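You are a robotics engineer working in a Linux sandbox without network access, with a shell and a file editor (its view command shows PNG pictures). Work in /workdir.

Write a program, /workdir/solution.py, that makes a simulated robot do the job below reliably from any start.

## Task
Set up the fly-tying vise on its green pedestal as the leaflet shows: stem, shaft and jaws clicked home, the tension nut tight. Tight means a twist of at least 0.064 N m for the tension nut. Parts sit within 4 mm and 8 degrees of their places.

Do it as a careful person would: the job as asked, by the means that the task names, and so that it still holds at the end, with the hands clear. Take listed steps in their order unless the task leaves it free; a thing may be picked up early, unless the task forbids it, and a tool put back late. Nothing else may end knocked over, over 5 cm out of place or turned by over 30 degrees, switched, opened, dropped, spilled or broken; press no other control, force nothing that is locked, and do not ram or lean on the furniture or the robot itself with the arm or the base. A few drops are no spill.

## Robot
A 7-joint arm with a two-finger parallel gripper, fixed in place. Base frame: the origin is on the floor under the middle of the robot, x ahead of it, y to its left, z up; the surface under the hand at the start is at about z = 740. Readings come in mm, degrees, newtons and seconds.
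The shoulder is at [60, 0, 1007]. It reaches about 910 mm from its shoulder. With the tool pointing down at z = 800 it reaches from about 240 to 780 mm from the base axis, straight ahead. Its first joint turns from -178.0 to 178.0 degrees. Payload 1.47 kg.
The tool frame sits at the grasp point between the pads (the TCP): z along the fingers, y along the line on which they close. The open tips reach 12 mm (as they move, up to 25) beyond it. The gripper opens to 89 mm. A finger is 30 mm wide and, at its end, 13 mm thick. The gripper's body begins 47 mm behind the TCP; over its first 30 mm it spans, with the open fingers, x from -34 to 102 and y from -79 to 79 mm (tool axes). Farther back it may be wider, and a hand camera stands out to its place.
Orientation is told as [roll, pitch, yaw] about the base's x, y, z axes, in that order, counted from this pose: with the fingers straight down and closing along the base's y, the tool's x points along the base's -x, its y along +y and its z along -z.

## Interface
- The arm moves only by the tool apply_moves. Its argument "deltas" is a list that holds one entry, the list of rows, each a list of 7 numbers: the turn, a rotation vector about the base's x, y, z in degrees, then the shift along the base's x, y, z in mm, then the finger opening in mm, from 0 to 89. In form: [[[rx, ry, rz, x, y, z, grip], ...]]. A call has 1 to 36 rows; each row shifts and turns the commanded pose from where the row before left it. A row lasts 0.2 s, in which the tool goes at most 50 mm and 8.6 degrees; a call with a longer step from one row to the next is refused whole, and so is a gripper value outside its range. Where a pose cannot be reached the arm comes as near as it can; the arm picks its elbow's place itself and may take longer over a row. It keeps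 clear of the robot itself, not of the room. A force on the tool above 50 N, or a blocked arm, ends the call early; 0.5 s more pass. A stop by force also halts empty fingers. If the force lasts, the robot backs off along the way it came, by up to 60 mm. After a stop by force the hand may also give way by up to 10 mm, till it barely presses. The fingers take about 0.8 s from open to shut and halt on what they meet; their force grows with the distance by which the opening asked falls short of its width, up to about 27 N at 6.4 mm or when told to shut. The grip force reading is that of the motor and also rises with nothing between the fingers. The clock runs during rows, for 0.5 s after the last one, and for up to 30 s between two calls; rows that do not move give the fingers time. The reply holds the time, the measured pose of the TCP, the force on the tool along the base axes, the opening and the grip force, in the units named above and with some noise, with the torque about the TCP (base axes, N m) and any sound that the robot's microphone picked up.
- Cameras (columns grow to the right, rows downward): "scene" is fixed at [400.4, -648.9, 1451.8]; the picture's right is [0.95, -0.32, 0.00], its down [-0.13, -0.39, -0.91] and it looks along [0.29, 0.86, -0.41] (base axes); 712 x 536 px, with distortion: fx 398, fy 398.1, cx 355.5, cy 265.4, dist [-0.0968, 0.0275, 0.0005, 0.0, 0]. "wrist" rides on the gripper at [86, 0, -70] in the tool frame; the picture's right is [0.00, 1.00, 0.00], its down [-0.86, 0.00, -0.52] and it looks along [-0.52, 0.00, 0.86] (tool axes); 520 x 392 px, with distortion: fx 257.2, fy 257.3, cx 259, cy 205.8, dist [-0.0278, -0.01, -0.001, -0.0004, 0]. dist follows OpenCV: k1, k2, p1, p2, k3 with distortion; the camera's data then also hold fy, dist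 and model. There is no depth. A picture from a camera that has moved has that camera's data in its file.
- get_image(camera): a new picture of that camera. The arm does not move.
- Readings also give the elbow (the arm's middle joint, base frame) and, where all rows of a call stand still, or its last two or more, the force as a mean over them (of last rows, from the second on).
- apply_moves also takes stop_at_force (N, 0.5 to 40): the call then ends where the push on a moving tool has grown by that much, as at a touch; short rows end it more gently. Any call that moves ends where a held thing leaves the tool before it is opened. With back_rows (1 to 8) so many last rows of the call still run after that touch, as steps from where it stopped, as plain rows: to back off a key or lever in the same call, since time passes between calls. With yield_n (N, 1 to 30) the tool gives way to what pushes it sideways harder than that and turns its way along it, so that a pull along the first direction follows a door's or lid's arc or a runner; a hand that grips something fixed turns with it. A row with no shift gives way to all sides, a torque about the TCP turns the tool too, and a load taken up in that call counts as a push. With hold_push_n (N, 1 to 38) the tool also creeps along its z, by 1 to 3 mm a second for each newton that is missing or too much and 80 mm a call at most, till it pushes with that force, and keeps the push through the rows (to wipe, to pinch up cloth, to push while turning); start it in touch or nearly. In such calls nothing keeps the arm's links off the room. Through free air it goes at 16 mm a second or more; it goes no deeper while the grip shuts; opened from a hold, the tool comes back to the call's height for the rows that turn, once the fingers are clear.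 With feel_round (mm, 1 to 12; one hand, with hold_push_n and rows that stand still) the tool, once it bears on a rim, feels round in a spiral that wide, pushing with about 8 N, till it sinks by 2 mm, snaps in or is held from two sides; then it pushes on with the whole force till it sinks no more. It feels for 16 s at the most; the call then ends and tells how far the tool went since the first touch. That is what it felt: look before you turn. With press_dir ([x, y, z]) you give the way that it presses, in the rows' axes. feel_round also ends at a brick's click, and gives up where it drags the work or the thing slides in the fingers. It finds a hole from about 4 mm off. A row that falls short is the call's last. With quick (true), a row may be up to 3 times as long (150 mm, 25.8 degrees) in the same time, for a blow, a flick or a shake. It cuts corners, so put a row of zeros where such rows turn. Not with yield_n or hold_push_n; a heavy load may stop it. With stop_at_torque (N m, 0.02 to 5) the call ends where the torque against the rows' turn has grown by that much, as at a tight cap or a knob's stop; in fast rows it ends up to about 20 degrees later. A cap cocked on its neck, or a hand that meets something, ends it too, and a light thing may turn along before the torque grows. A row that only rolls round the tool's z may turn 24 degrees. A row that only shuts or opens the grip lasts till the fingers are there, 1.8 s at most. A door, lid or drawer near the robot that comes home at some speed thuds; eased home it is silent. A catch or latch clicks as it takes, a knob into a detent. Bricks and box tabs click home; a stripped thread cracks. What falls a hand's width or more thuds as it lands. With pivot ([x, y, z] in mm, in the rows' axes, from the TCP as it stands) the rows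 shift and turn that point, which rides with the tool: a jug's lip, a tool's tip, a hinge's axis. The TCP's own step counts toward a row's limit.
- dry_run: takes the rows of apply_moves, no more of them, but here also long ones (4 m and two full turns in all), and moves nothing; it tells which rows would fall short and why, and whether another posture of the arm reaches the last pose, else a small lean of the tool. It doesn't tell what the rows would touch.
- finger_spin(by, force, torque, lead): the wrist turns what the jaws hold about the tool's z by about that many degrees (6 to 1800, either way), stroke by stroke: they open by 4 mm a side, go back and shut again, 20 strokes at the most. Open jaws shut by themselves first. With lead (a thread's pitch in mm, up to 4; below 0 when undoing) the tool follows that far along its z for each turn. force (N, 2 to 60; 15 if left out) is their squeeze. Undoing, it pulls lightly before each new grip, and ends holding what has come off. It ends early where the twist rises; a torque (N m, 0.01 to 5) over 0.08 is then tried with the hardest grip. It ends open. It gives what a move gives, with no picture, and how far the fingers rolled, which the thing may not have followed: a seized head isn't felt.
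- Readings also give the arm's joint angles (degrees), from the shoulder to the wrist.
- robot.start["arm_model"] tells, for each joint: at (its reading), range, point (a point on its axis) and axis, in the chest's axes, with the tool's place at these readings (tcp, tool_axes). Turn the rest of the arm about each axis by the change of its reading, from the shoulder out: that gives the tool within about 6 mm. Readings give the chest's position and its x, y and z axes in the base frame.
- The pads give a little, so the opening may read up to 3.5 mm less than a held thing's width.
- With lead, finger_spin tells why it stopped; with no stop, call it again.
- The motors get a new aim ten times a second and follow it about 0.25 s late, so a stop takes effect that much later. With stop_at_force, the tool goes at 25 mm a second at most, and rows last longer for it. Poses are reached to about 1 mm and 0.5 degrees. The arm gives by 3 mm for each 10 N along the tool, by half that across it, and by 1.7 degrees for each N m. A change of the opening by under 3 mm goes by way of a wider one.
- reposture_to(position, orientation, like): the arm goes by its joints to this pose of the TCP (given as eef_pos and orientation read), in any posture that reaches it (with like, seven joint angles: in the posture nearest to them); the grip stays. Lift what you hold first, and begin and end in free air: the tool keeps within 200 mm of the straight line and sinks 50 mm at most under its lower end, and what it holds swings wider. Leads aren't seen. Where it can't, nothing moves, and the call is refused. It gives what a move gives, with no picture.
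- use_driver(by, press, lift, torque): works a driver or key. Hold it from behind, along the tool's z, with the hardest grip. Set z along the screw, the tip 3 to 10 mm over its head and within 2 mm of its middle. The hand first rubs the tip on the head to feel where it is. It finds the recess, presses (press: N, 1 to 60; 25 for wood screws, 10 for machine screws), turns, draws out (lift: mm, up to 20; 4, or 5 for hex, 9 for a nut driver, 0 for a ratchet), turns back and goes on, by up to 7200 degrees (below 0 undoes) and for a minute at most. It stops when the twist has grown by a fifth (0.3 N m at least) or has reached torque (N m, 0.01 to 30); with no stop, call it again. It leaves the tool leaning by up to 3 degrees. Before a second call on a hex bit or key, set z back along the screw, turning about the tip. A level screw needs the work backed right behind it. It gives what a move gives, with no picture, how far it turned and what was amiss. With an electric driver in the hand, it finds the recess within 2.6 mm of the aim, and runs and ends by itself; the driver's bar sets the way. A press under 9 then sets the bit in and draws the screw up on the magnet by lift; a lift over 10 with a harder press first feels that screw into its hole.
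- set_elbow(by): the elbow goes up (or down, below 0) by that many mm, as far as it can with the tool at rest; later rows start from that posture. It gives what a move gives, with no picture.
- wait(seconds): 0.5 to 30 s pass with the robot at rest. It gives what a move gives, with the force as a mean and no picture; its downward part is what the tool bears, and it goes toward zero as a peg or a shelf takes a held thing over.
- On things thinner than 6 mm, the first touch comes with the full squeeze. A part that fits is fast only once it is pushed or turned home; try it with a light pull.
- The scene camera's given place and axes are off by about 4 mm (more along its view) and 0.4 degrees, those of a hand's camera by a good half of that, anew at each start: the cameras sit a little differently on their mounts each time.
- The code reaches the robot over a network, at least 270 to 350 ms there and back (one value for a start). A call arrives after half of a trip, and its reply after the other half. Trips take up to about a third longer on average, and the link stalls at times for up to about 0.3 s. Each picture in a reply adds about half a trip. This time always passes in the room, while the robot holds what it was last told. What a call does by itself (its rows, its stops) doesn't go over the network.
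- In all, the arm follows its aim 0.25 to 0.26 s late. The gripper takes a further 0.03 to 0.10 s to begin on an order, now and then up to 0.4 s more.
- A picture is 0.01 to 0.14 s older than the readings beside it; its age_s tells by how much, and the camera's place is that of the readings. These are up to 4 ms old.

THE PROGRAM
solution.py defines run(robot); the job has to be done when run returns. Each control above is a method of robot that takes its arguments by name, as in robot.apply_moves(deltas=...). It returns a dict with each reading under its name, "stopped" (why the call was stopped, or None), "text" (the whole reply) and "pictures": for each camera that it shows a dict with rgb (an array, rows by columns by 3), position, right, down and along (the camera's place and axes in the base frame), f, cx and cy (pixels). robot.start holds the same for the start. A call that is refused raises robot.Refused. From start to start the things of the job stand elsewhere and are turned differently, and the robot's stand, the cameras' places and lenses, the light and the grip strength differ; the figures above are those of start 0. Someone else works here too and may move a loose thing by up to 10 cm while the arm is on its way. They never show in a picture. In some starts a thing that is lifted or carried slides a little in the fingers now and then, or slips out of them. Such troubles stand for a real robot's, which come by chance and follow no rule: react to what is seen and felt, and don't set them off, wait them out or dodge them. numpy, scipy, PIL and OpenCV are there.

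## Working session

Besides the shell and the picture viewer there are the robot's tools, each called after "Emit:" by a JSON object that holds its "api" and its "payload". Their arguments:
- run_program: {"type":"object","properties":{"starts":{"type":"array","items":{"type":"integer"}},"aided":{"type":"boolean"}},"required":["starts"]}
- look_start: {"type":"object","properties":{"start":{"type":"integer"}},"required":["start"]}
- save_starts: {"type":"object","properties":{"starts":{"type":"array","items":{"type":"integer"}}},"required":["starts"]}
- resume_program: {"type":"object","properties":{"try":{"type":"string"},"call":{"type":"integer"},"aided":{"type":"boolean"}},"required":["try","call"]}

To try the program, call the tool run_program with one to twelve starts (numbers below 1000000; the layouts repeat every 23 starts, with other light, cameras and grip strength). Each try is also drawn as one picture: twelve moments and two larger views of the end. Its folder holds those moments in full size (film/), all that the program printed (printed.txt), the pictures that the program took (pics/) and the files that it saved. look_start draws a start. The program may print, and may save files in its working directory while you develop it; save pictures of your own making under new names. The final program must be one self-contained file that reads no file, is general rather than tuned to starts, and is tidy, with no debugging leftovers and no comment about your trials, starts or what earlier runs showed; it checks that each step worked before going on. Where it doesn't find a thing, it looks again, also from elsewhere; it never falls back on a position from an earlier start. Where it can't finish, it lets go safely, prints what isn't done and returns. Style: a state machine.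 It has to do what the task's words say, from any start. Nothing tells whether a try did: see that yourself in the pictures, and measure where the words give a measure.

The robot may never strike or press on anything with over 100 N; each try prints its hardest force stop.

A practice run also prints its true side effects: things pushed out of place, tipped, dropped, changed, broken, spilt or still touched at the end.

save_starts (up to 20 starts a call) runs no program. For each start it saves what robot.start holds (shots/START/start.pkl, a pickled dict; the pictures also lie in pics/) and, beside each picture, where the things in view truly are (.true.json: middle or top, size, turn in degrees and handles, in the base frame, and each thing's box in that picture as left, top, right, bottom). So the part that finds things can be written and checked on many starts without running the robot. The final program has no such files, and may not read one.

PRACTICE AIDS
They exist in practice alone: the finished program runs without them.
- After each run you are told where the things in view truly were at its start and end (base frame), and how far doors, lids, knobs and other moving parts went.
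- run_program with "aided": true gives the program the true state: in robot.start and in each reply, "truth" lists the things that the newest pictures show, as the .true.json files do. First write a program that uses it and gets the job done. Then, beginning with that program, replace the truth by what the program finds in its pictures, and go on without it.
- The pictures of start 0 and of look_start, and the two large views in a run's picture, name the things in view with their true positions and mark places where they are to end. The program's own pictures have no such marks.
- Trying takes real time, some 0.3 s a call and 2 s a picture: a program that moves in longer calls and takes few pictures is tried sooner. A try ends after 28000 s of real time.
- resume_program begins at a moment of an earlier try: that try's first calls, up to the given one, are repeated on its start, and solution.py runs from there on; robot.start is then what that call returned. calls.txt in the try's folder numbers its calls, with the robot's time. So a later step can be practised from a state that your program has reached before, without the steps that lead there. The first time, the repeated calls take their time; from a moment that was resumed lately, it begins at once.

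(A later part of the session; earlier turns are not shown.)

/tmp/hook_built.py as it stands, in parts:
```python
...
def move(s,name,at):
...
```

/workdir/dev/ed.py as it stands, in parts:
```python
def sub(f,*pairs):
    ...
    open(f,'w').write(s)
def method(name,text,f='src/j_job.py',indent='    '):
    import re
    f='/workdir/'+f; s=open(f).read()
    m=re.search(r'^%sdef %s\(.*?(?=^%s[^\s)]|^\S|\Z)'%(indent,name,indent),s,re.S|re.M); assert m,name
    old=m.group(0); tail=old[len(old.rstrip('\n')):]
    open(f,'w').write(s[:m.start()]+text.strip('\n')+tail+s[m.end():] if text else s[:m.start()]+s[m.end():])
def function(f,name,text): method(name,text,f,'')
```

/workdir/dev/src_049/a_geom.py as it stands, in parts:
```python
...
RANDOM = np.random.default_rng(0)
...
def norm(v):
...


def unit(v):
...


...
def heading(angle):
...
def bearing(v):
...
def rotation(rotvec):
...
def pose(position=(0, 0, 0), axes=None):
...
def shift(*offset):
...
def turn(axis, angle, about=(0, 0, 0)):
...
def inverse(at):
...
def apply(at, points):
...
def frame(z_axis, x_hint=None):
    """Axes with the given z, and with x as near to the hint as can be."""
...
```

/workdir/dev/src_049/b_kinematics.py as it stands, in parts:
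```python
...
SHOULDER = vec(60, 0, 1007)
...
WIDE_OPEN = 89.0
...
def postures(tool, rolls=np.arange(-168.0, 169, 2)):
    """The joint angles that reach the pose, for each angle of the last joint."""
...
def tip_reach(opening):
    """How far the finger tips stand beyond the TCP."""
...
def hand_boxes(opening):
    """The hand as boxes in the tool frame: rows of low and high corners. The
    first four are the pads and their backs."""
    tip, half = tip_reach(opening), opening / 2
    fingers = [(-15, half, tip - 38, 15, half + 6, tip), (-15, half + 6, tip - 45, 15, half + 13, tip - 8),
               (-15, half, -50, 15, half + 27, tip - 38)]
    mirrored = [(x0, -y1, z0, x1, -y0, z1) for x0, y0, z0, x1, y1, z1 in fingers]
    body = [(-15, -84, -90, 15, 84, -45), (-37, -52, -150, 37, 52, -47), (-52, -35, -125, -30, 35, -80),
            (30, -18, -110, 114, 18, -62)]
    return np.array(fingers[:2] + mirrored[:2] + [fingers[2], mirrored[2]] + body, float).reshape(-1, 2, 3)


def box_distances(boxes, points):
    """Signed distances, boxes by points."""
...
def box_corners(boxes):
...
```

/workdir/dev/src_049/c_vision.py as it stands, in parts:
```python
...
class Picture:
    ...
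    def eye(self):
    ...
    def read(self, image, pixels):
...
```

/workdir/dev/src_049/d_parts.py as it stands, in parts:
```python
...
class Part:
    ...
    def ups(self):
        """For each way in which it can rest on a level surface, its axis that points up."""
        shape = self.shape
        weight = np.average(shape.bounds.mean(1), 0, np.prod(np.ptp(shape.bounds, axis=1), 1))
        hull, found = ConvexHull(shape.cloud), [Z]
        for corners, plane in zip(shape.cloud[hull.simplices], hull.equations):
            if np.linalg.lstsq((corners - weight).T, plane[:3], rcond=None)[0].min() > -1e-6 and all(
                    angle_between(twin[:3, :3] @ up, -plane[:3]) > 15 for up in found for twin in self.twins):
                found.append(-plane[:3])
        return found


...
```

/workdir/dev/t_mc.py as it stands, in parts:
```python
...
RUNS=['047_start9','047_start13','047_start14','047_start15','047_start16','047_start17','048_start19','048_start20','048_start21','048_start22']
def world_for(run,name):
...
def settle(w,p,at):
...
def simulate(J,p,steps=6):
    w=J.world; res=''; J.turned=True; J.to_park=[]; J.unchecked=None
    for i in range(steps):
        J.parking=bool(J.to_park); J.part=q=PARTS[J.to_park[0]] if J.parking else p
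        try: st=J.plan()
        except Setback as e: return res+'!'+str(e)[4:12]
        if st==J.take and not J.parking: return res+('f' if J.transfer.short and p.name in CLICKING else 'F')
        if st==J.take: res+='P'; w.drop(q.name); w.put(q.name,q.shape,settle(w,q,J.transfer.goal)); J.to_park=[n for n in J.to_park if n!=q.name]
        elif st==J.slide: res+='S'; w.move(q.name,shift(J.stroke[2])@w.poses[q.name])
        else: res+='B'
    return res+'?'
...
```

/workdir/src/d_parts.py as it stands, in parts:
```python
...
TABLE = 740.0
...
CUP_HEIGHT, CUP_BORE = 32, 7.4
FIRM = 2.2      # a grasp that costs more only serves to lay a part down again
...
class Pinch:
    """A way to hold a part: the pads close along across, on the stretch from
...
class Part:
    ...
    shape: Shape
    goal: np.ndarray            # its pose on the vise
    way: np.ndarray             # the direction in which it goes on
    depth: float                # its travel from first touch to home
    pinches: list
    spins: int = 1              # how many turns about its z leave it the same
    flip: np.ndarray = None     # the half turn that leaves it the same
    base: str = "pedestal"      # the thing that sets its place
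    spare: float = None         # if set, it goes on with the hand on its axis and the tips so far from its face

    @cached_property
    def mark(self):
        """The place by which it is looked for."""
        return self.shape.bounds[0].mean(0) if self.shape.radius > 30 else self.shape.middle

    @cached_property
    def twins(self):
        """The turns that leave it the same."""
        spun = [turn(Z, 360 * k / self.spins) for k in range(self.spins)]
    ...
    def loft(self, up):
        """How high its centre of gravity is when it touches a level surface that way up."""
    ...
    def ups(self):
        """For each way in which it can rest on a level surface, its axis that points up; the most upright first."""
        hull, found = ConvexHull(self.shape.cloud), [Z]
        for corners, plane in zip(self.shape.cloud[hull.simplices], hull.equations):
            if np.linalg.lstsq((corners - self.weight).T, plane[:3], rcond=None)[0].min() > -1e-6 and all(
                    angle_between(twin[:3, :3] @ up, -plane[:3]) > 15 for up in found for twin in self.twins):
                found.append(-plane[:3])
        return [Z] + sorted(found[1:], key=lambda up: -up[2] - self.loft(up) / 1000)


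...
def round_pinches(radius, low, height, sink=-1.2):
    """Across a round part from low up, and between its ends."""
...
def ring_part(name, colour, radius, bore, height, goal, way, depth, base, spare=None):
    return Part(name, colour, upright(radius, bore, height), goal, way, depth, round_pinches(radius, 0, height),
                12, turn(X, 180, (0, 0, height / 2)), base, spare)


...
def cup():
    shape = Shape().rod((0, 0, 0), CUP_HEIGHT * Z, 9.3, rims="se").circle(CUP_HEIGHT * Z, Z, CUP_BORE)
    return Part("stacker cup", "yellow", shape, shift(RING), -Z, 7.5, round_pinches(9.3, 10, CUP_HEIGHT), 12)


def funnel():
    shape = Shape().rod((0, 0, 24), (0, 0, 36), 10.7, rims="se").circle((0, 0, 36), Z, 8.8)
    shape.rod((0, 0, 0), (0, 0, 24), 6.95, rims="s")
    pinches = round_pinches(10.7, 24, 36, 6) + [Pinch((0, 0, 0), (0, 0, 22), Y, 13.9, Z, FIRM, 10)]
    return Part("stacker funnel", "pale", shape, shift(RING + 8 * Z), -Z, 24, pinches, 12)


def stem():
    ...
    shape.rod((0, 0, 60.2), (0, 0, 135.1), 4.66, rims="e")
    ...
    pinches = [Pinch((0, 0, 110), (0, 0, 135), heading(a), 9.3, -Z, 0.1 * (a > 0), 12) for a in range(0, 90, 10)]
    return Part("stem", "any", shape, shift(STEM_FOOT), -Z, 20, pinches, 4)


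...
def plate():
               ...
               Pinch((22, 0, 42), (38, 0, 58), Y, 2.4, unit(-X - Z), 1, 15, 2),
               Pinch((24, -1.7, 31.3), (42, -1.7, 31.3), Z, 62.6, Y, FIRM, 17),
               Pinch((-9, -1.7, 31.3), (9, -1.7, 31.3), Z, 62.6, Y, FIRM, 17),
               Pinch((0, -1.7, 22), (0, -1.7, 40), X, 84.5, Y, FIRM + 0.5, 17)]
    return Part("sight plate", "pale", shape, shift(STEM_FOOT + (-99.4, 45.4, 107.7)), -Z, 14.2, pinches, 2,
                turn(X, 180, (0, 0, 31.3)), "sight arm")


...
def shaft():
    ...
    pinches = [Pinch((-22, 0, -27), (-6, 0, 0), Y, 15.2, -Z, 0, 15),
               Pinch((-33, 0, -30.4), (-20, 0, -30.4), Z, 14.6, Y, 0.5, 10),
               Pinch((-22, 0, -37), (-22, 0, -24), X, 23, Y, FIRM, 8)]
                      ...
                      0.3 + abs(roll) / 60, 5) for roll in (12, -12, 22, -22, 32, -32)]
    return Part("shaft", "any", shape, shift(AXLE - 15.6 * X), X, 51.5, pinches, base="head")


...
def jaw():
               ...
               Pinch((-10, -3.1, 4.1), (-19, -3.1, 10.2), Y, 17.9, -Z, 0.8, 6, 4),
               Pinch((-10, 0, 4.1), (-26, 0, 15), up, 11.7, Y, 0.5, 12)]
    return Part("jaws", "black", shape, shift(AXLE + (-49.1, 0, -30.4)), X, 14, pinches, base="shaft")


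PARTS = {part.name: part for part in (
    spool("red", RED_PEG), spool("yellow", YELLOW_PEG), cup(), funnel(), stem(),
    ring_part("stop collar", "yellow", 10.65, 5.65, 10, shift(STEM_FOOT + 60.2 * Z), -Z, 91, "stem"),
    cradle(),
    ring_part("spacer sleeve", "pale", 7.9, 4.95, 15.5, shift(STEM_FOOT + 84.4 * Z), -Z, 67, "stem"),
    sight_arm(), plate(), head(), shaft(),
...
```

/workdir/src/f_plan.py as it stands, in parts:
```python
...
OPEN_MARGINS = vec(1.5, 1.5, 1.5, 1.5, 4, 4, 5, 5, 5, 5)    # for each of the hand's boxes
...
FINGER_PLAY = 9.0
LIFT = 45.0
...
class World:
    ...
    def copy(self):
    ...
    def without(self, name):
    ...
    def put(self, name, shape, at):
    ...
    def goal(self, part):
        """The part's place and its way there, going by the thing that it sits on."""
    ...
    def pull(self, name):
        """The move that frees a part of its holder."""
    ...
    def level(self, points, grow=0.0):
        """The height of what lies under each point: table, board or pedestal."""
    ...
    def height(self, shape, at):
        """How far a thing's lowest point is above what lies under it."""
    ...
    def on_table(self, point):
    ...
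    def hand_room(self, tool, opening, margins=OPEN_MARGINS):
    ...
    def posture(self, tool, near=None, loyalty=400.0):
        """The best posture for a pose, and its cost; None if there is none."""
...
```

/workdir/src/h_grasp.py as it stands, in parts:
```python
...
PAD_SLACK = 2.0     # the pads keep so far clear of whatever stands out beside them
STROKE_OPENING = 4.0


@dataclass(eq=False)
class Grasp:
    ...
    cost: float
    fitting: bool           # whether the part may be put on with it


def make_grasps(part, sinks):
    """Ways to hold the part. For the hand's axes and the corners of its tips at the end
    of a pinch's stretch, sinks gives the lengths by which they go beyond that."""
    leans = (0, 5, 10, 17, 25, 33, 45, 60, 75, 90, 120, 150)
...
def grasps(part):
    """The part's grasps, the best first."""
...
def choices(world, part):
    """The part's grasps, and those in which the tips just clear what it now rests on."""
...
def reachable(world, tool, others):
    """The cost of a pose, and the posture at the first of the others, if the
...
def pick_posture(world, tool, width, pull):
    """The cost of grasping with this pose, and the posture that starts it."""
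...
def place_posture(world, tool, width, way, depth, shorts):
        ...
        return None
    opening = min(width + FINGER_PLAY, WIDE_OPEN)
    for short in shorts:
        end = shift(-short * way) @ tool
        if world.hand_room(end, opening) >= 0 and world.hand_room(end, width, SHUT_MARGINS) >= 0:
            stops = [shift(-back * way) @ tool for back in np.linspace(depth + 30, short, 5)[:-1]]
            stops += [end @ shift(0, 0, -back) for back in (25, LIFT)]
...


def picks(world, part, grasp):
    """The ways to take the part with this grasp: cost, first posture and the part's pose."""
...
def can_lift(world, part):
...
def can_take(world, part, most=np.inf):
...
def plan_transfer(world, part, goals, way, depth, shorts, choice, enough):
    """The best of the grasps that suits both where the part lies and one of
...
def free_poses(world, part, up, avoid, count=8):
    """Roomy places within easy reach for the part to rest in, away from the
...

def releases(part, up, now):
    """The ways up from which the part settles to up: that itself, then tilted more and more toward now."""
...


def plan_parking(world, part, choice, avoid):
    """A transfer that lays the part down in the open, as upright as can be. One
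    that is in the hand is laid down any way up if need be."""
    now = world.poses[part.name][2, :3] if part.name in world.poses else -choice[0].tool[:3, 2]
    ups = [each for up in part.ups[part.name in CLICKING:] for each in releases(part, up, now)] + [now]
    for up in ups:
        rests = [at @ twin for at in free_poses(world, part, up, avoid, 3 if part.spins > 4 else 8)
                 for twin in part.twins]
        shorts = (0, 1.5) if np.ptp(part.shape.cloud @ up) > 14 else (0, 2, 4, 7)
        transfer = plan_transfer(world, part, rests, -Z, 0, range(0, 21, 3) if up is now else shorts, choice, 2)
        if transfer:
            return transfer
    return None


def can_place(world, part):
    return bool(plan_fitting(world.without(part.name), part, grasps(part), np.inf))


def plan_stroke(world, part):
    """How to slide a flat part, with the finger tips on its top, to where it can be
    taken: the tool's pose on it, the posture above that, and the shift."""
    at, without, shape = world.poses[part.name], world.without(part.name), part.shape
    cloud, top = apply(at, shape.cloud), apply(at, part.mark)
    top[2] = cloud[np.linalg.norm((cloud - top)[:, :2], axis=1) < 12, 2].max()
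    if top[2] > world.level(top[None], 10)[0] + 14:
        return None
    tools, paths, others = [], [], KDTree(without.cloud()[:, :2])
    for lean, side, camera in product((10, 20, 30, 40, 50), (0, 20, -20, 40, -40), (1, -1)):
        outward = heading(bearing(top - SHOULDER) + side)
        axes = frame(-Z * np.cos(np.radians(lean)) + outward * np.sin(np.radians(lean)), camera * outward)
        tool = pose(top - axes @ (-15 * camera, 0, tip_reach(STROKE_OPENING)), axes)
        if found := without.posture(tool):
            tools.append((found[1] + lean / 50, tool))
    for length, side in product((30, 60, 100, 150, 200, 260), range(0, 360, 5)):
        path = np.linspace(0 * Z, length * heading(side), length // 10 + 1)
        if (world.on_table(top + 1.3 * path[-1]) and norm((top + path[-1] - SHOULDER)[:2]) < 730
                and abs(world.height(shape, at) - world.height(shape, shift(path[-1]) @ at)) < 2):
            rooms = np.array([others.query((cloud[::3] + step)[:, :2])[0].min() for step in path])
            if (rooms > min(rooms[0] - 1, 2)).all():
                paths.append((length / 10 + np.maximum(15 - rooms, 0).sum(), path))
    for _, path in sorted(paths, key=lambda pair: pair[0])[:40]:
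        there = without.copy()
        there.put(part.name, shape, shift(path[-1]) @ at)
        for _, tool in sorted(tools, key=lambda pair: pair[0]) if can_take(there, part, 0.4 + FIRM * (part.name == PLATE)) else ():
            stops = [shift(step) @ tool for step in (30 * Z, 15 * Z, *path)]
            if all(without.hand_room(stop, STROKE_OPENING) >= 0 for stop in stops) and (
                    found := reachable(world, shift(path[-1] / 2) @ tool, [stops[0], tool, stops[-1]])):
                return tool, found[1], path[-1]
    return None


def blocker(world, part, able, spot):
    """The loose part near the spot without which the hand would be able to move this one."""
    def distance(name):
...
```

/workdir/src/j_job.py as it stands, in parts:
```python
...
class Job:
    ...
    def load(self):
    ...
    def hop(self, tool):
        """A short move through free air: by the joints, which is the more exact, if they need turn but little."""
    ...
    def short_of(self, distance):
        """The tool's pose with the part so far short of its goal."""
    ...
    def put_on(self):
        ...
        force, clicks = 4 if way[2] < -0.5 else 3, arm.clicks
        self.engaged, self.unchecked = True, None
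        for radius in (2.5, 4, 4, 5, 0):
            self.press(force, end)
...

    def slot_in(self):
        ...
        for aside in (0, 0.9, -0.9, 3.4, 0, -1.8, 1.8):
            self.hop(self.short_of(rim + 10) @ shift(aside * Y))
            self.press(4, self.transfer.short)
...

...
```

```bash
cd /workdir; cat src/g_find.py
```

```text
# ---------------------------------------------------------------------------
# Finding things in pictures.
# ---------------------------------------------------------------------------

CELL = 4.0
CELL_LINE = np.arange(-960, 961, CELL)
CELLS = np.stack(np.meshgrid(CELL_LINE + SHOULDER[0], CELL_LINE, [TABLE]), -1)[:, :, 0]
GREEN, BLUE, BRIGHT = np.float32([[-0.6, 1, -0.4], [-1, 0, 1], [0.3, 0.5, 0.2]])
COLOURS = {"red": lambda colours: colours @ GREEN < -0.25,
           "yellow": lambda colours: colours @ GREEN > 0.12,
           "blue": lambda colours: (colours @ (BLUE - 2 * GREEN) > 0.25) & (colours @ BLUE > 0.05)
           & (colours @ BRIGHT > -0.7),
           "pale": lambda colours: (colours @ BRIGHT > 0.05) & (np.abs(colours @ BLUE + 0.52) < 0.38),
           "black": lambda colours: colours @ BRIGHT < -0.8,
           "any": lambda colours: colours @ BRIGHT < np.inf}


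def plan_view(pictures, within):
    """The pictures' colours laid out on the table's level, and where they reach."""
    points = CELLS + 5 * Z
    total, weights = np.zeros(CELLS.shape), np.zeros(CELLS.shape[:2])
    for picture in pictures:
        near = np.linalg.norm(points - picture.eye, axis=2) < within
        near[near] = picture.shows(points[near])
        weight = (300 / np.linalg.norm(points[near] - picture.eye, axis=1)) ** 6
        total[near] += picture.read(picture.logs, picture.project(points[near])[0]) * weight[:, None]
        weights[near] += weight
    return total / np.maximum(weights, 1e-9)[..., None], weights > 0


def rectangles(view, size, yaws, count=1):
    """Where the view is high on a rectangle and low round it: contrasts and poses."""
    reach = int(norm(size) / 2 / CELL) + 8
    offsets = np.stack(np.meshgrid(*[np.arange(-reach, reach + 1) * CELL] * 2), -1)
    maps = []
    for yaw in yaws:
        outside = (np.abs(offsets @ rotation(Z * yaw)[:2, :2]) - vec(*size) / 2).max(2)
        inner, rim = (outside < 0) * (1.0 + 2 * (outside > -20)), (outside > 0) & (outside < 20)
        maps.append(cv2.filter2D(np.float32(view), -1, np.float32(inner / inner.sum() - rim / rim.sum()),
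                                 borderType=cv2.BORDER_CONSTANT))
    best, found = np.max(maps, 0), []
    for _ in range(count):
        cell = np.unravel_index(best.argmax(), best.shape)
        found.append((best[cell], pose(CELLS[cell], rotation(Z * yaws[np.argmax([each[cell] for each in maps])]))))
        best[np.linalg.norm(CELLS - CELLS[cell], axis=2) < min(size)] = -9
    return found


class Overview:
    """What pictures from above show of the table. Colours are taken relative to
    the table's own blue, which frees them of the light's."""

    def __init__(self, pictures, within=600):
        self.pictures = pictures
        colours, self.seen = plan_view(pictures, within)
        blue = colours @ BLUE
        self.cloth = np.median(colours[self.seen & (blue > np.percentile(blue[self.seen], 85) - 0.15)], 0)
        green, blue, bright = ((colours - self.cloth) @ measure for measure in (GREEN, BLUE, BRIGHT))
        self.bare = self.seen & (np.abs(blue) < 0.22) & (np.abs(bright) < 0.4)
        wide = cv2.morphologyEx(np.uint8(self.bare), cv2.MORPH_OPEN, np.ones((4, 4)))
        self.top = cv2.fillConvexPoly(wide * 0, cv2.convexHull(cv2.findNonZero(wide)), 1).astype(bool)
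        self.green = self.top & (green > 0.045) & (blue > -0.85) & (blue < -0.2)
        self.wood = self.top & self.seen & (blue < -0.85)
        self.white = self.seen & (bright > 0.25) & (blue > -0.8)

    def green_patch(self):
        return rectangles(self.green, PEDESTAL_SIZE[:2], range(0, 180, 5))[0]

    def pedestal(self):
        _, at = self.green_patch()
        guesses = [search(PEDESTAL, at @ turn(Z, half), 10, range(-6, 7, 2), self.pictures) for half in (0, 180)]
        return best_fit(PEDESTAL, guesses, FLAT, self.pictures)

    def boards(self):
        """The better way to give the two squares of wood to the two boards."""
        squares = [at for _, at in rectangles(self.wood, (BOARD_SIDE, BOARD_SIDE), range(0, 90, 3), 2)]
        matches = [[best_fit(shape, [at @ shift(BOARD_TOP * Z) @ turn(Z, angle) for angle in (0, 90, 180, 270)],
                             FLAT, self.pictures) for at in squares] for shape in BOARDS.values()]
        pairs = (matches[0][0], matches[1][1]), (matches[0][1], matches[1][0])
        return dict(zip(BOARDS, max(pairs, key=lambda pair: pair[0].score + pair[1].score)))

    def leaflet(self, ahead):
        """The leaflet's pose, if it shows; it faces the robot from about that bearing."""
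        view = self.white * 1.0 - self.bare
        contrast, at = rectangles(view, (420, 40), ahead - 90 + np.arange(-40, 41, 2))[0]
        return at @ shift(0, -20, 0) if contrast > 0.4 else None


FLAT = (5, 5, 0.01, 0.01, 0.01, 3)


def best_fit(shape, guesses, spread, pictures, screens=()):
    return max((fit(shape, guess, spread, pictures, screens) for guess in guesses), key=lambda match: match.score)


def nearest(pictures, point, most=5):
    return sorted((picture for picture in pictures if picture.shows(point[None])[0]),
                  key=lambda picture: norm(picture.eye - point))[:most]


def mean_reading(pictures, points, reading):
    """The mean over the pictures of reading(picture, pixels, pixels per mm) at each point."""
    total, count = np.zeros(len(points)), np.full(len(points), 1e-3)
    for picture in pictures:
        distances = np.linalg.norm(points - picture.eye, axis=1)
        shown = picture.shows(points) & (distances < 480)
        if shown.any():
            scale = picture.focal[0] / np.median(distances[shown])
            total[shown] += reading(picture, picture.project(points[shown])[0], scale)
            count[shown] += 1
    return total / count


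def busy(pictures, points):
    """Whether edges run more than one way near each point."""
    def crossing(picture, pixels, scale):
        edges = picture.read(picture.edge_map(int(np.clip(9 * scale, 4, 16))), pixels)
        return np.minimum(edges[:, :4], edges[:, 4:]).mean(1) / 255
    return mean_reading(pictures, points, crossing) > 0.15


def coloured(pictures, points, colour, cloth):
    """Whether the colour shows near each point."""
    def share(picture, pixels, scale):
        return picture.read(cv2.blur(np.float32(COLOURS[colour](picture.logs - cloth)), [int(30 * scale)] * 2), pixels)
    return mean_reading(pictures, points, share) > 0.018


def resting_poses(part, ups):
    """Poses of the part on the level z = 0, with its mark over the origin."""
    poses, cloud = [], part.shape.cloud
    for up in ups:
        at = pose(axes=frame(up).T)
        at = shift(-apply(at, part.mark) * (1, 1, 0) - apply(at, cloud)[:, 2].min() * Z) @ at
        reach = np.linalg.norm(apply(at, cloud)[:, :2], axis=1).max()
        count = 1 if part.spins > 4 and abs(up[2]) > 0.99 else int(np.clip(reach, 18, 90))
        poses += [turn(Z, 360 * k / count) @ at for k in range(count)]
    return poses


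def candidates(part, ups, spots, pictures, most=6):
    """The best matches of the part, resting at any of the spots."""
    shape, rests = part.shape, resting_poses(part, ups)
    large = shape.radius > 30
    poses = scattered(rests, spots[(np.round(spots[:, :2] / CELL) % 2 == 0).all(1)] if large else spots)
    ratings = rate(shape, poses, pictures, 4 if large else 2)
    middles, polished = poses[:, :3, :3] @ shape.middle + poses[:, :3, 3], []
    while len(polished) < 3 * most and len(poses) and ratings.max() > 0.15:
        k = ratings.argmax()
        polished.append(polish(shape, poses[k], (3, 3, 3, 7, 7, 4) if large else (2, 2, 3, 10, 10, 10), pictures))
        alike = np.abs(poses[:, :3, 2] @ poses[k, :3, 2]) > 0.7
        ratings[(np.linalg.norm(middles - middles[k], axis=1) < 12) & alike] = 0
    polished.sort(key=lambda pair: -pair[1])
    return [fit(shape, at, (3, 3, 3, 6, 6, 6), nearest(pictures, apply(at, shape.middle)), schedule=FINE)
            for at, _ in polished[:most]]


def find_parts(names, pictures, world, cells, any_way_up):
    """Looks for parts that are not in the world, and puts those found into it."""
    if "leaflet" in world.poses:
        across, back = apply(inverse(world.poses["leaflet"]), cells)[:, :2].T
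        cells = cells[(back < -5) | (np.abs(across) > 215 + 0.8 * back)]
    spots = np.c_[cells[:, :2], world.level(cells)]
    spots = spots[KDTree(world.cloud(("pedestal", *BOARDS))).query(spots + 6 * Z)[0] > 7]
    busy_spots, queue = spots[busy(pictures, spots + 6 * Z)], []
    for name in names:
        part = PARTS[name]
        ups = part.ups if any_way_up or part.spins > 4 else [Z]
        likely = spots if name == PLATE else busy_spots     # the plate is blank at its mark
        likely = likely[coloured(pictures, likely + 12 * Z, part.colour, world.cloth)]
        for match in candidates(part, ups, likely, pictures):
            mark = apply(match.at, part.mark)
            if (-5 < world.height(part.shape, match.at) < 11
                    and coloured(pictures, mark[None], part.colour, world.cloth)[0]
                    and not any(other == name and norm(mark - spot) < 10 for other, spot in world.blanks)):
                queue.append((match.score, name, match))
    while queue:
        queue.sort(key=lambda entry: entry[0] + 0.2 * (PARTS[entry[1]].shape.radius > 30))
        score, name, match = queue.pop()
        if name not in world.poses and score > 0.3:
            shape = PARTS[name].shape
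            own = match.own_score(world.screens(apply(match.at, shape.middle), within=shape.radius + 20))
            if own < score:
                queue.append((own, name, match))
            else:
                world.put(name, shape, match.at)


def take_stock(world, pictures, calibrate):
    """Puts into the world what pictures of the whole table show."""
    view = Overview(pictures)
    if "pedestal" not in world.poses:
        world.put("pedestal", PEDESTAL, view.pedestal().at)
    elif fit(PEDESTAL, world.poses["pedestal"], FLAT, pictures, world.screens(world.poses["pedestal"][:3, 3])
             ).score < 0.3 < (match := view.pedestal()).score:
        world.move("pedestal", match.at)
    for name, match in view.boards().items():
        world.put(name, BOARDS[name], match.at)
    for name in ("pedestal", *BOARDS) if calibrate else ():
        shape = world.shapes[name]
        world.put(name, shape, fit(shape, world.poses[name], FLAT, pictures, schedule=FINE, calibrate=True).at)
    outline = max(cv2.findContours(np.uint8(view.top), cv2.RETR_EXTERNAL, cv2.CHAIN_APPROX_NONE)[0], key=len)[:, 0]
    world.border, world.cloth, world.floor = CELLS[outline[:, 1], outline[:, 0]], view.cloth, TABLE
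    leaflet = view.leaflet(bearing(world.poses["pedestal"][:3, 3] - SHOULDER))
    if leaflet is not None:
        world.put("leaflet", LEAFLET, leaflet)
    wanted = [name for name, part in PARTS.items() if name not in world.mounted
              and not (name in world.poses and world.height(part.shape, world.poses[name]) > 30)]
    for name in wanted:
        world.drop(name)
    for name in filter(HOLDERS.get, wanted):
        shape, seat = PARTS[name].shape, world.poses[HOLDERS[name][0]] @ HOLDERS[name][1]
        match = fit(shape, seat, (2, 2, 0.5, 1, 1, 1), nearest(pictures, apply(seat, shape.middle)), schedule=FINE)
        if match.score > 0.25 and name not in world.handled:
            world.put(name, shape, match.at)
    for any_way_up in (False, True):
        find_parts([name for name in wanted if name not in world.poses and (any_way_up or name not in world.handled)],
                   pictures, world, CELLS[view.top & view.seen], any_way_up)


def laid_flat(part, match, world, pictures, screens):
    """The match of a small part that stands about level, made exactly so if that fits as well."""
    shape, at = part.shape, match.at
    if shape.radius > 40 or abs(at[2, 2]) < 0.985:
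        return match
    middle = apply(at, shape.middle)
    axes = frame(Z * at[2, 2], at[:3, 0])
    level = pose(middle - axes @ shape.middle, axes)
    height = world.height(shape, level)
    rests = abs(height) < 2.5
    flat = fit(shape, shift(-height * rests * Z) @ level, (2, 2, 0.01 if rests else 2, 0.01, 0.01, 3), pictures,
               screens, FINE)
    return flat if flat.score > match.score - 0.04 else match


def by_mouth(at, pictures, screens=()):
    """Of the cup's pose and that pose upside down, the one that has its mouth where the pictures do."""
    shape, mouth = PARTS[CUP].shape, Shape(1).circle(CUP_HEIGHT * Z, Z, CUP_BORE)
    mouth.solids = shape.solids
    return max((at, at @ turn(X, 180, shape.middle)),
               key=lambda each: fit(mouth, each, [0.1] * 6, pictures, screens, FINE[-1:]).support)


def close_match(part, world, pictures):
    """The part's pose in close pictures of where it was last seen."""
    shape, guess, others = part.shape, world.poses[part.name], world.without(part.name)
    screens = others.screens(apply(guess, shape.middle), within=shape.radius + 90)
    spread = (2, 2, 1, 1.5, 1.5, 2) if world.in_holder(part.name) else (3, 3, 3, 5, 5, 5)
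    guesses = [guess, polish(shape, guess, (4, 4, 3, 6, 6, 5), pictures)[0]]
    match = best_fit(shape, guesses, spread, pictures, screens)
    if match.score < 0.5:
        cells = CELLS[np.linalg.norm((CELLS - apply(guess, part.mark))[..., :2], axis=2) < 22]
        found = candidates(part, part.ups, np.c_[cells[:, :2], world.level(cells)], pictures, 3)
        match = max([match] + [fit(shape, each.at, spread, pictures, screens, FINE) for each in found],
                    key=lambda each: each.score)
    if part.name == CUP:
        match.at = by_mouth(match.at, pictures, screens)
    match = laid_flat(part, match, world, pictures, screens)
    if -3 < (height := world.height(shape, match.at)) < 0:
        match.at = shift(-height * Z) @ match.at
    if part.spins > 4 and abs(match.at[2, 2]) < 0.9999:
        match.at = pose(match.at[:3, 3], frame(match.at[:3, 2], Z))
    match.score = match.own_score(screens)
    return match
```

```bash
cd /workdir/dev; cat > t_why.py <<'E'
"""t_why.py part [runs]: why grasps fail at the goal"""
exec(open('t_mc.py').read().split("if __name__")[0])
def why(w,tool,width,way,depth,short):
    if tool[2,2]>.3: return 'up'
    op=min(width+FINGER_PLAY,WIDE_OPEN); end=shift(-short*way)@tool
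    def who(t,o,m=OPEN_MARGINS):
        b=hand_boxes(o)
        for n in w.shapes:
            d=box_distances(b,apply(inverse(t)@w.poses[n],w.shapes[n].cloud)).min(1)-m
            if d.min()<0: return '%s/%d'%(n,d.argmin())
        return 'floor'
    if w.hand_room(end,op)<0: return 'end '+who(end,op)
    stops=[shift(-b*way)@tool for b in np.linspace(depth+30,short,5)[:-1]]+[end@shift(0,0,-b) for b in(25,LIFT)]
    for k,s in enumerate(stops):
        if w.hand_room(s,op)<0: return 'stop%d '%k+who(s,op)
    if not len(postures(end)): return 'ik'
    if not w.posture(end): return 'armroom'
    return 'ok' if reachable(w,end,[stops[0],stops[-1]]) else 'path'
def desc(g): return 'w%.1f a%s'%(g.width,g.tool[:3,2].round(1)+0)
if __name__=='__main__':
    p=PARTS[sys.argv[1]]; short=float(sys.argv[2]); widths=[float(x) for x in sys.argv[3:]]
    res={}
    for run in RUNS[::2]:
        w=world_for(run,p.name).world.without(p.name); goal,way=w.goal(p)
        for g in grasps(p):
            if widths and g.width not in widths: continue
            res.setdefault(desc(g),{}).setdefault(run,Counter())[why(w,goal@g.tool,g.width,way,p.depth,short)]+=1
    for k in sorted(res):
        tot=sum(res[k].values(),Counter())
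        print(k,'ok in %d/5'%sum(c['ok']>0 for c in res[k].values()),dict(tot.most_common(4)))
E
OMP_NUM_THREADS=1 python t_why.py shaft -2 14.6
```

```text
w14.6 a[ 0.9 -0.5  0. ] ok in 0/5 {'end bobbin cradle/7': 5, 'end bobbin cradle/9': 5}
w14.6 a[0.9 0.5 0. ] ok in 0/5 {'end stacker funnel/6': 10}
w14.6 a[1. 0. 0.] ok in 0/5 {'end bobbin cradle/7': 50}
```

```bash
cd /workdir/dev; cat > t_pick.py <<'E'
"""t_pick.py files: why picks fail"""
exec(open('t_why.py').read().split("if __name__")[0])
def who(w,t,o,m=OPEN_MARGINS):
    b=hand_boxes(o)
    for n in w.shapes:
        d=box_distances(b,apply(inverse(t)@w.poses[n],w.shapes[n].cloud)).min(1)-m
        if d.min()<0: return '%s/%d'%(n,d.argmin())
    c=apply(t,box_corners(b).reshape(-1,3)); h=(c[:,2]-w.level(c,1.)).reshape(-1,8).min(1)-np.where(m>1.5,m,.2)
    return 'floor/%d'%h.argmin()
def whyp(w,p,g,twin):
    tool=w.poses[p.name]@twin@g.tool
    if tool[2,2]>.02 or abs(tool[2,1])>.6: return None
    op=min(g.width+FINGER_PLAY,WIDE_OPEN)
    for b in (0,12,28,LIFT):
        s=tool@shift(0,0,-b)
        if w.hand_room(s,op)<0: return who(w,s,op)
    if not len(postures(tool)): return 'ik'
    if not w.posture(tool): return 'armroom'
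    if not pick_posture(w,tool,g.width,w.pull(p.name)): return 'path'
    return 'ok' if picks(w,p,g) else 'lift'
if __name__=='__main__':
  for f in sys.argv[1:]:
    name=' '.join(f.split('_')[1:-2]); p=PARTS[name]; w=load(f)[0].world
    print(f,'can_lift',can_lift(w,p),'h %.1f'%w.height(p.shape,w.poses[name]),apply(w.poses[name],p.shape.middle).round(),w.poses[name][2,:3].round(2))
    res={}
    for g in choices(w,p):
        for tw in p.twins:
            if r:=whyp(w,p,g,tw): res.setdefault(g.width,Counter())[r]+=1
    for k in res: print('  ',k,dict(res[k].most_common(6)))
E
OMP_NUM_THREADS=1 python t_pick.py /tmp/mc_jaws_4_[23].pkl /tmp/mc_jaws_1_1.pkl /tmp/mc_jaws_6_1.pkl /tmp/mc_jaws_9_3.pkl /tmp/mc_crank_5_1.pkl /tmp/mc_crank_0_4.pkl /tmp/mc_stem_1_[34].pkl /tmp/mc_stop_collar_0_2.pkl /tmp/mc_spacer_sleeve_1_2.pkl /tmp/mc_shaft_2_[14].pkl
```

```text
Traceback (most recent call last):
  File "/workdir/dev/t_pick.py", line 2, in <module>
    exec(open('t_why.py').read().split("if __name__")[0])
    ~~~~^^^^^^^^^^^^^^^^^^^^^^^^^^^^^^^^^^^^^^^^^^^^^^^^^
  File "<string>", line 2
    exec(open('t_mc.py').read().split("
                                      ^
SyntaxError: unterminated string literal (detected at line 2)
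```

```bash
cd /workdir/dev; sed -i "s/exec(open('t_why.py').read().split(\"if __name__\")\[0\])/exec(open('t_why.py').read().split(\"\\\\nif __name__\")[0])/" t_pick.py; head -3 t_pick.py
OMP_NUM_THREADS=1 python t_pick.py /tmp/mc_jaws_4_[23].pkl /tmp/mc_jaws_1_1.pkl /tmp/mc_jaws_6_1.pkl /tmp/mc_jaws_9_3.pkl /tmp/mc_crank_5_1.pkl /tmp/mc_crank_0_4.pkl /tmp/mc_stem_1_[34].pkl /tmp/mc_stop_collar_0_2.pkl /tmp/mc_spacer_sleeve_1_2.pkl /tmp/mc_shaft_2_[14].pkl
```

```text
"""t_pick.py files: why picks fail"""
exec(open('t_why.py').read().split("\nif __name__")[0])
def who(w,t,o,m=OPEN_MARGINS):
/tmp/mc_jaws_4_2.pkl can_lift True h 0.0 [538. -98. 749.] [-0.05 -1.   -0.07]
   11.7 {'head board/7': 138, 'sight arm/7': 62, 'head board/9': 59, 'sight arm/9': 49, 'pedestal/9': 41, 'stem/9': 31}
/tmp/mc_jaws_4_3.pkl can_lift True h 0.0 [545.  77. 765.] [-0.05 -1.   -0.07]
   11.7 {'pedestal/0': 201, 'pedestal/2': 197, 'pedestal/1': 52, 'pedestal/3': 47, 'pedestal/5': 36, 'pedestal/4': 36}
/tmp/mc_jaws_1_1.pkl can_lift True h 0.0 [558. 197. 749.] [0.56 0.07 0.83]
   17.9 {'pedestal/6': 338, 'pedestal/3': 242, 'pedestal/1': 242, 'pedestal/5': 151, 'pedestal/4': 151, 'sight arm/7': 48}
/tmp/mc_jaws_6_1.pkl can_lift True h 0.0 [458. 298. 751.] [-0.27  0.68 -0.68]
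/tmp/mc_jaws_9_3.pkl can_lift True h 0.0 [561. 216. 753.] [-0.4   0.   -0.92]
   17.9 {'head board/1': 161, 'head board/7': 144, 'head board/3': 138, 'head board/9': 107, 'head board/8': 37, 'head board/4': 5}
/tmp/mc_crank_5_1.pkl can_lift True h 0.0 [607.  95. 756.] [-0.05  1.    0.  ]
/tmp/mc_crank_0_4.pkl can_lift True h 0.0 [285. 291. 762.] [0. 0. 1.]
   17.8 {'pedestal/0': 415, 'pedestal/2': 415, 'pedestal/4': 144, 'pedestal/5': 144, 'pedestal/7': 58, 'stem/9': 54}
   12.6 {'pedestal/0': 406, 'pedestal/2': 392, 'pedestal/4': 71, 'pedestal/5': 71, 'pedestal/9': 54, 'pedestal/3': 27}
/tmp/mc_stem_1_3.pkl can_lift True h 0.0 [564. 258. 754.] [ 0.92 -0.38 -0.02]
   9.3 {'stem board/7': 3432, 'stem board/1': 824, 'stem board/3': 783, 'stem board/4': 753, 'stem board/5': 736, 'stem board/2': 278}
/tmp/mc_stem_1_4.pkl can_lift True h 0.0 [462. 601. 746.] [ 0.92 -0.38 -0.02]
   9.3 {'floor/9': 2167, 'floor/0': 1285, 'floor/2': 1257, 'floor/8': 1077, 'leaflet/7': 542, 'floor/7': 521}
/tmp/mc_stop_collar_0_2.pkl can_lift True h 0.0 [391. 431. 761.] [0. 0. 1.]
   21.3 {'pedestal/1': 2133, 'pedestal/3': 2058, 'pedestal/2': 1481, 'pedestal/0': 1448, 'pedestal/7': 1222, 'pedestal/4': 1060}
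/tmp/mc_spacer_sleeve_1_2.pkl can_lift True h -0.2 [559.  27. 764.] [1. 0. 0.]
   15.8 {'pedestal/7': 2068, 'pedestal/0': 866, 'pedestal/2': 851, 'pedestal/5': 698, 'pedestal/4': 695, 'pedestal/9': 627}
   15.5 {'pedestal/2': 3085, 'pedestal/0': 3084, 'pedestal/7': 2243, 'pedestal/4': 1735, 'pedestal/9': 1375, 'pedestal/1': 786}
/tmp/mc_shaft_2_1.pkl can_lift True h 0.0 [406. 312. 748.] [0.   1.   0.01]
   14.6 {'pedestal/6': 10, 'pedestal/4': 1, 'pedestal/5': 1}
   23 {'floor/0': 43, 'head board/6': 40, 'floor/9': 34, 'bobbin cradle/9': 28, 'pedestal/3': 22, 'pedestal/1': 21}
/tmp/mc_shaft_2_4.pkl can_lift True h 0.0 [621. 120. 756.] [0.   1.   0.01]
   14.6 {'head board/7': 12}
   23 {'head board/7': 61, 'head board/9': 58, 'head board/2': 40, 'head board/0': 28, 'head board/3': 21, 'head board/8': 20}
```

```bash
cd /workdir/dev; cp -r ../src src_050; cat > /tmp/e1.py <<'E'
exec(open('ed.py').read())
sub('src/b_kinematics.py',"body = [(-15, -84, -90, 15, 84, -45),","span = 74 + opening / 9\n    body = [(-15, -span, -90, 15, span, -45),")
sub('src/d_parts.py',
"""    spare: float = None         # if set, it goes on with the hand on its axis and the tips so far from its face
""","""    spare: float = None         # if set, it goes on with the hand on its axis and the tips so far from its face
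    stances: tuple = (Z,)       # the axes that may point up where it is to be taken from, the best first
""",
'''its axis that points up; the most upright first."""''','''its axis that points up."""''',
"        return [Z] + sorted(found[1:], key=lambda up: -up[2] - self.loft(up) / 1000)\n","        return found\n",
"""                12, turn(X, 180, (0, 0, height / 2)), base, spare)""","""                12, turn(X, 180, (0, 0, height / 2)), base, spare)""",
"-Z, 7.5, round_pinches(9.3, 10, CUP_HEIGHT), 12)","-Z, 7.5, round_pinches(9.3, 10, CUP_HEIGHT), 12,\n                stances=(Z, X))",
"-Z, 24, pinches, 12)","-Z, 24, pinches, 12, stances=(Z, X))",
"-Z, 20, pinches, 4)","-Z, 20, pinches, 4, stances=(X,))",
'''turn(X, 180, (0, 0, 31.3)), "sight arm")''','''turn(X, 180, (0, 0, 31.3)), "sight arm", stances=(Z, X))''',
"""               Pinch((24, -1.7, 31.3), (42, -1.7, 31.3), Z, 62.6, Y, FIRM, 17),
               Pinch((-9, -1.7, 31.3), (9, -1.7, 31.3), Z, 62.6, Y, FIRM, 17),
               Pinch((0, -1.7, 22), (0, -1.7, 40), X, 84.5, Y, FIRM + 0.5, 17)]""",
"""               Pinch((24, -1.7, 31.3), (42, -1.7, 31.3), Z, 62.6, Y, FIRM, 17),
               Pinch((-9, -1.7, 31.3), (9, -1.7, 31.3), Z, 62.6, Y, FIRM, 17),
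               Pinch((0, -1.7, 22), (0, -1.7, 40), X, 84.5, Y, 1.8, 17)]""",
"Pinch((-33, 0, -30.4), (-20, 0, -30.4), Z, 14.6, Y, 0.5, 10)","Pinch((-33, 0, -30.4), (-22, 0, -30.4), Z, 14.6, Y, 0.5, 7, 4)",
'X, 51.5, pinches, base="head")','X, 51.5, pinches, base="head", stances=(-Y,))',
"""               Pinch((-10, 0, 4.1), (-26, 0, 15), up, 11.7, Y, 0.5, 12)]
""","""               Pinch((-10, 0, 4.1), (-26, 0, 15), up, 11.7, Y, 0.5, 12, 4)]
    pinches += [Pinch((-19, 0, 10.2), (-26.4, 0, 15.2), roll @ Y, 11.7, roll @ -up, 0.6, 5, 4)
                for roll in [rotation(np.cross(up, Y) * angle) for angle in range(0, 180, 20)]]
""",
'X, 14, pinches, base="shaft")','X, 14, pinches, base="shaft", stances=(-Y,))')
function('src/h_grasp.py','releases','''
def fall(part, grasp, up):
    """How far the part has to fall when it is let go that way up, for the hand to stay clear of the table."""
    corners = box_corners(hand_boxes(min(grasp.width + FINGER_PLAY, WIDE_OPEN))).reshape(-1, 3)
    return (part.shape.cloud @ up).min() - (apply(grasp.tool, corners) @ up).min()
''')
function('src/h_grasp.py','plan_parking','''
def plan_parking(world, part, choice, avoid):
    """A transfer that lays the part down in the open: in one of its stances, else so
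    that it tips over toward one, else any way up."""
    in_hand, turns = part.name not in world.poses, np.array(part.twins)[:, :3, :3]
    now = -choice[0].tool[:3, 2] if in_hand else world.poses[part.name][2, :3]
    stances = [(up, 1.5 if part.loft(up) > 11 else 9) for up in part.stances]
    tumbles = [(up, MOST_FALL) for up in sorted(unit(RANDOM.normal(size=(300, 3))), key=lambda up: -(
        turns @ up @ np.transpose(part.stances)).max()) if in_hand or (turns @ up @ now).max() < 0.8]
    for up, most in stances + tumbles + [(now, MOST_FALL)]:
        twins = part.twins if part.stances[0] @ up > 0.99 or most < MOST_FALL or up is now else [np.eye(4)]
        able = (grasp for grasp in choice if (in_hand or picks(world, part, grasp))
                and any(fall(part, grasp, up @ twin[:3, :3]) < most for twin in twins))
        if first := next(able, None):
            rests = [at @ twin for at in free_poses(world, part, up, avoid, 3 if len(twins) > 4 else 12) for twin in twins]
            if transfer := plan_transfer(world, part, rests, -Z, 0, np.arange(0, most + 1, 1.5), chain([first], able), 2):
                return transfer
    return None
''')
sub('src/h_grasp.py',"STROKE_OPENING = 4.0\n","STROKE_OPENING = 4.0\nMOST_FALL = 24.0    # the greatest height from which a part is let go\n")
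E
python /tmp/e1.py; sed -n 1,30p ../src/a_geom.py; grep -n "def unit" -A4 ../src/a_geom.py
```

```text
import copy
import heapq
from collections import Counter
from contextlib import suppress
from dataclasses import dataclass, replace
from functools import cache, cached_property
from itertools import product, takewhile

import cv2
import numpy as np
from scipy.spatial import ConvexHull, KDTree
from scipy.spatial.distance import cdist
from scipy.spatial.transform import Rotation

# ---------------------------------------------------------------------------
# Geometry. Lengths are in mm, angles in degrees, poses are 4 x 4 matrices.
# ---------------------------------------------------------------------------

X, Y, Z = np.eye(3)
RANDOM = np.random.default_rng(0)


def vec(*values):
    return np.array(values, float)


def norm(v):
    return float(np.linalg.norm(v))


31:def unit(v):
32-    v = np.asarray(v, float)
33-    return v / np.maximum(np.linalg.norm(v, axis=-1, keepdims=True), 1e-12)
34-
35-
```

```bash
cd /workdir/dev; cat > /tmp/e2.py <<'E'
exec(open('ed.py').read())
function('src/h_grasp.py','fall','')
function('src/h_grasp.py','plan_parking','''
def plan_parking(world, part, choice, avoid):
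    """A transfer that lays the part down in the open: in one of its stances, else so
    that it tips over toward one, else any way up."""
    in_hand, turns = part.name not in world.poses, np.array(part.twins)[:, :3, :3]
    now = -choice[0].tool[:3, 2] if in_hand else world.poses[part.name][2, :3]
    tumbles = [up for up in unit(RANDOM.normal(size=(200, 3))) if in_hand or (turns @ up @ now).max() < 0.8]
    tumbles.sort(key=lambda up: -(turns @ up @ np.transpose(part.stances)).max())
    for up, fall in [(up, 1.5 if part.loft(up) > 11 else 9) for up in part.stances] + [
            (up, MOST_FALL) for up in (*tumbles, now)]:
        floor, planes = (part.shape.cloud @ up).min() - fall, up @ turns
        able = (grasp for grasp in choice if (planes @ grasp.corners.T).min(1).max() > floor
                and (in_hand or picks(world, part, grasp)))
        if first := next(able, None):
            rests = [at @ twin for at in free_poses(world, part, up, avoid, 3 if part.spins > 4 else 12)
                     for twin in part.twins]
            if transfer := plan_transfer(world, part, rests, -Z, 0, np.arange(0, fall + 1, 1.5), chain([first], able), 2):
                return transfer
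    return None
''')
sub('src/h_grasp.py',"""    fitting: bool           # whether the part may be put on with it
""","""    fitting: bool           # whether the part may be put on with it

    @cached_property
    def corners(self):
        return apply(self.tool, box_corners(hand_boxes(min(self.width + FINGER_PLAY, WIDE_OPEN))).reshape(-1, 3))
""",
"""    opening = min(width + FINGER_PLAY, WIDE_OPEN)
    for short in shorts:
        end = shift(-short * way) @ tool
        if world""","""    opening = min(width + FINGER_PLAY, WIDE_OPEN)
    lowest = apply(tool, box_corners(hand_boxes(opening)).reshape(-1, 3))[:, 2].min()
    for short in (short for short in shorts if lowest - short * way[2] > TABLE):
        end = shift(-short * way) @ tool
        if world""")
sub('src/a_geom.py',"import product, takewhile","import chain, product, takewhile")
sub('src/j_job.py',"self.hop(self.short_of(rim + 10) @ shift(aside * Y))","self.hop(shift(aside * across) @ self.short_of(rim + 10))",
"""        self.engaged, self.unchecked = True, None
        for aside in""","""        across = self.transfer.goal[:3, 1]
        self.engaged, self.unchecked = True, None
        for aside in""")
E
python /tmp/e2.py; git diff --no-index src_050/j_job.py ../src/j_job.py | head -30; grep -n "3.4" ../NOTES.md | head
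```

```text
bash: git: command not found
```

```bash
cd /workdir/dev; cat > /tmp/e3.py <<'E'
exec(open('ed.py').read())
function('src/h_grasp.py','plan_stroke','''
def plan_stroke(world, part):
    """How to slide a low part, with the finger tips on its top, to where it can be
    taken: the tool's pose on it, the posture above that, and the shift."""
    at, without, shape = world.poses[part.name], world.without(part.name), part.shape
    cloud, top, things = apply(at, shape.cloud), apply(at, part.mark), without.cloud()
    top[2], bottom = cloud[np.linalg.norm((cloud - top)[:, :2], axis=1) < 12, 2].max(), cloud[:, 2].min()
    if top[2] > bottom + 24:
        return None
    tools, paths = [], []
    for lean, side, camera in product((10, 20, 30, 40, 50), range(-180, 180, 20), (1, -1)):
        outward = heading(bearing(top - SHOULDER) + side)
        axes = frame(-Z * np.cos(np.radians(lean)) + outward * np.sin(np.radians(lean)), camera * outward)
        tool = pose(top - axes @ (-15 * camera, 0, tip_reach(STROKE_OPENING)), axes)
        if without.hand_room(tool, STROKE_OPENING) >= 0 and (found := without.posture(tool)):
            tools.append((found[1] + lean / 50, tool))
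    others = KDTree(things[(things[:, 2] > bottom + 2.5) & (things[:, 2] < bottom + 50), :2])
    for length, side in product((30, 60, 100, 150, 200, 260), range(0, 360, 5)) if tools else ():
        path = np.linspace(0 * Z, length * heading(side), length // 10 + 1)
        rise = world.height(shape, shift(path[-1]) @ at) - world.height(shape, at)
        if world.on_table(top + 1.3 * path[-1]) and norm((top + path[-1] - SHOULDER)[:2]) < 730 and rise > -2:
            rooms = np.array([others.query((cloud[::3] + step)[:, :2])[0].min() for step in path])
            if (rooms > min(rooms[0] - 1, 2)).all():
                paths.append((length / 10 + np.maximum(15 - rooms, 0).sum() + 4 * rise, path))
    paths.sort(key=lambda pair: pair[0]), tools.sort(key=lambda pair: pair[0])
    for most, (_, path) in product((0.4, np.inf), paths[:40]):
        there = without.copy()
        there.put(part.name, shape, shift(path[-1]) @ at)
        for _, tool in tools if can_take(there, part, most) else ():
            stops = [shift(step) @ tool for step in (30 * Z, 15 * Z, *path)]
            if all(without.hand_room(stop, STROKE_OPENING) >= 0 for stop in stops) and (
                    found := reachable(world, shift(path[-1] / 2) @ tool, [stops[0], tool, stops[-1]])):
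                return tool, found[1], path[-1]
    return None
''')
sub('dev/t_mc.py',"w.move(q.name,shift(J.stroke[2])@w.poses[q.name])","w.move(q.name,settle(w,q,shift(J.stroke[2])@w.poses[q.name]))")
E
python /tmp/e3.py; export OMP_NUM_THREADS=1; rm /tmp/mc_*pkl
(timeout 280 python t_mc.py 4 "sight plate" shaft > /tmp/a.txt 2>&1 &); timeout 280 python t_mc.py 3 jaws:2469 "sight arm:2" crank:5; sleep 2; cat /tmp/a.txt
```

```text
jaws 2 [-0.  -1.  -0.1] SPPPPP? SF PPPPPP? (39s)
jaws 4 [0.6 0.1 0.8] P!hand has P!hand has P!hand has (86s)
jaws 6 [-0.4 -0.  -0.9] PPPPPP? PPPPPP? PPPPPP? (29s)
jaws 9 [ 0.3 -0.9  0.3] SS!hand has !hand has !hand has (108s)
sight plate 0 [0. 0. 1.] F F F F (3s)
sight plate 1 [-0.  1. -0.] PF PF PF PF (14s)
sight plate 2 [-1.  0.  0.] F F F F (6s)
shaft 1 [ 0. -1.  0.] PPPPPP? PPPPPP? PPPPPP? PPPPPP? (40s)
shaft 2 [0. 1. 0.] PF PPPPPP? SPPPPP? PF (47s)
shaft 3 [-0.5  0.   0.9] F F F F (15s)
shaft 4 [-0.   0.1 -1. ] PPPPPP? PPPPPP? !hand has PPPPPP? (39s)
shaft 5 [ 0.9 -0.  -0.4] !hand has PPPPPP? PPPPPP? PPPPPP? (37s)
```

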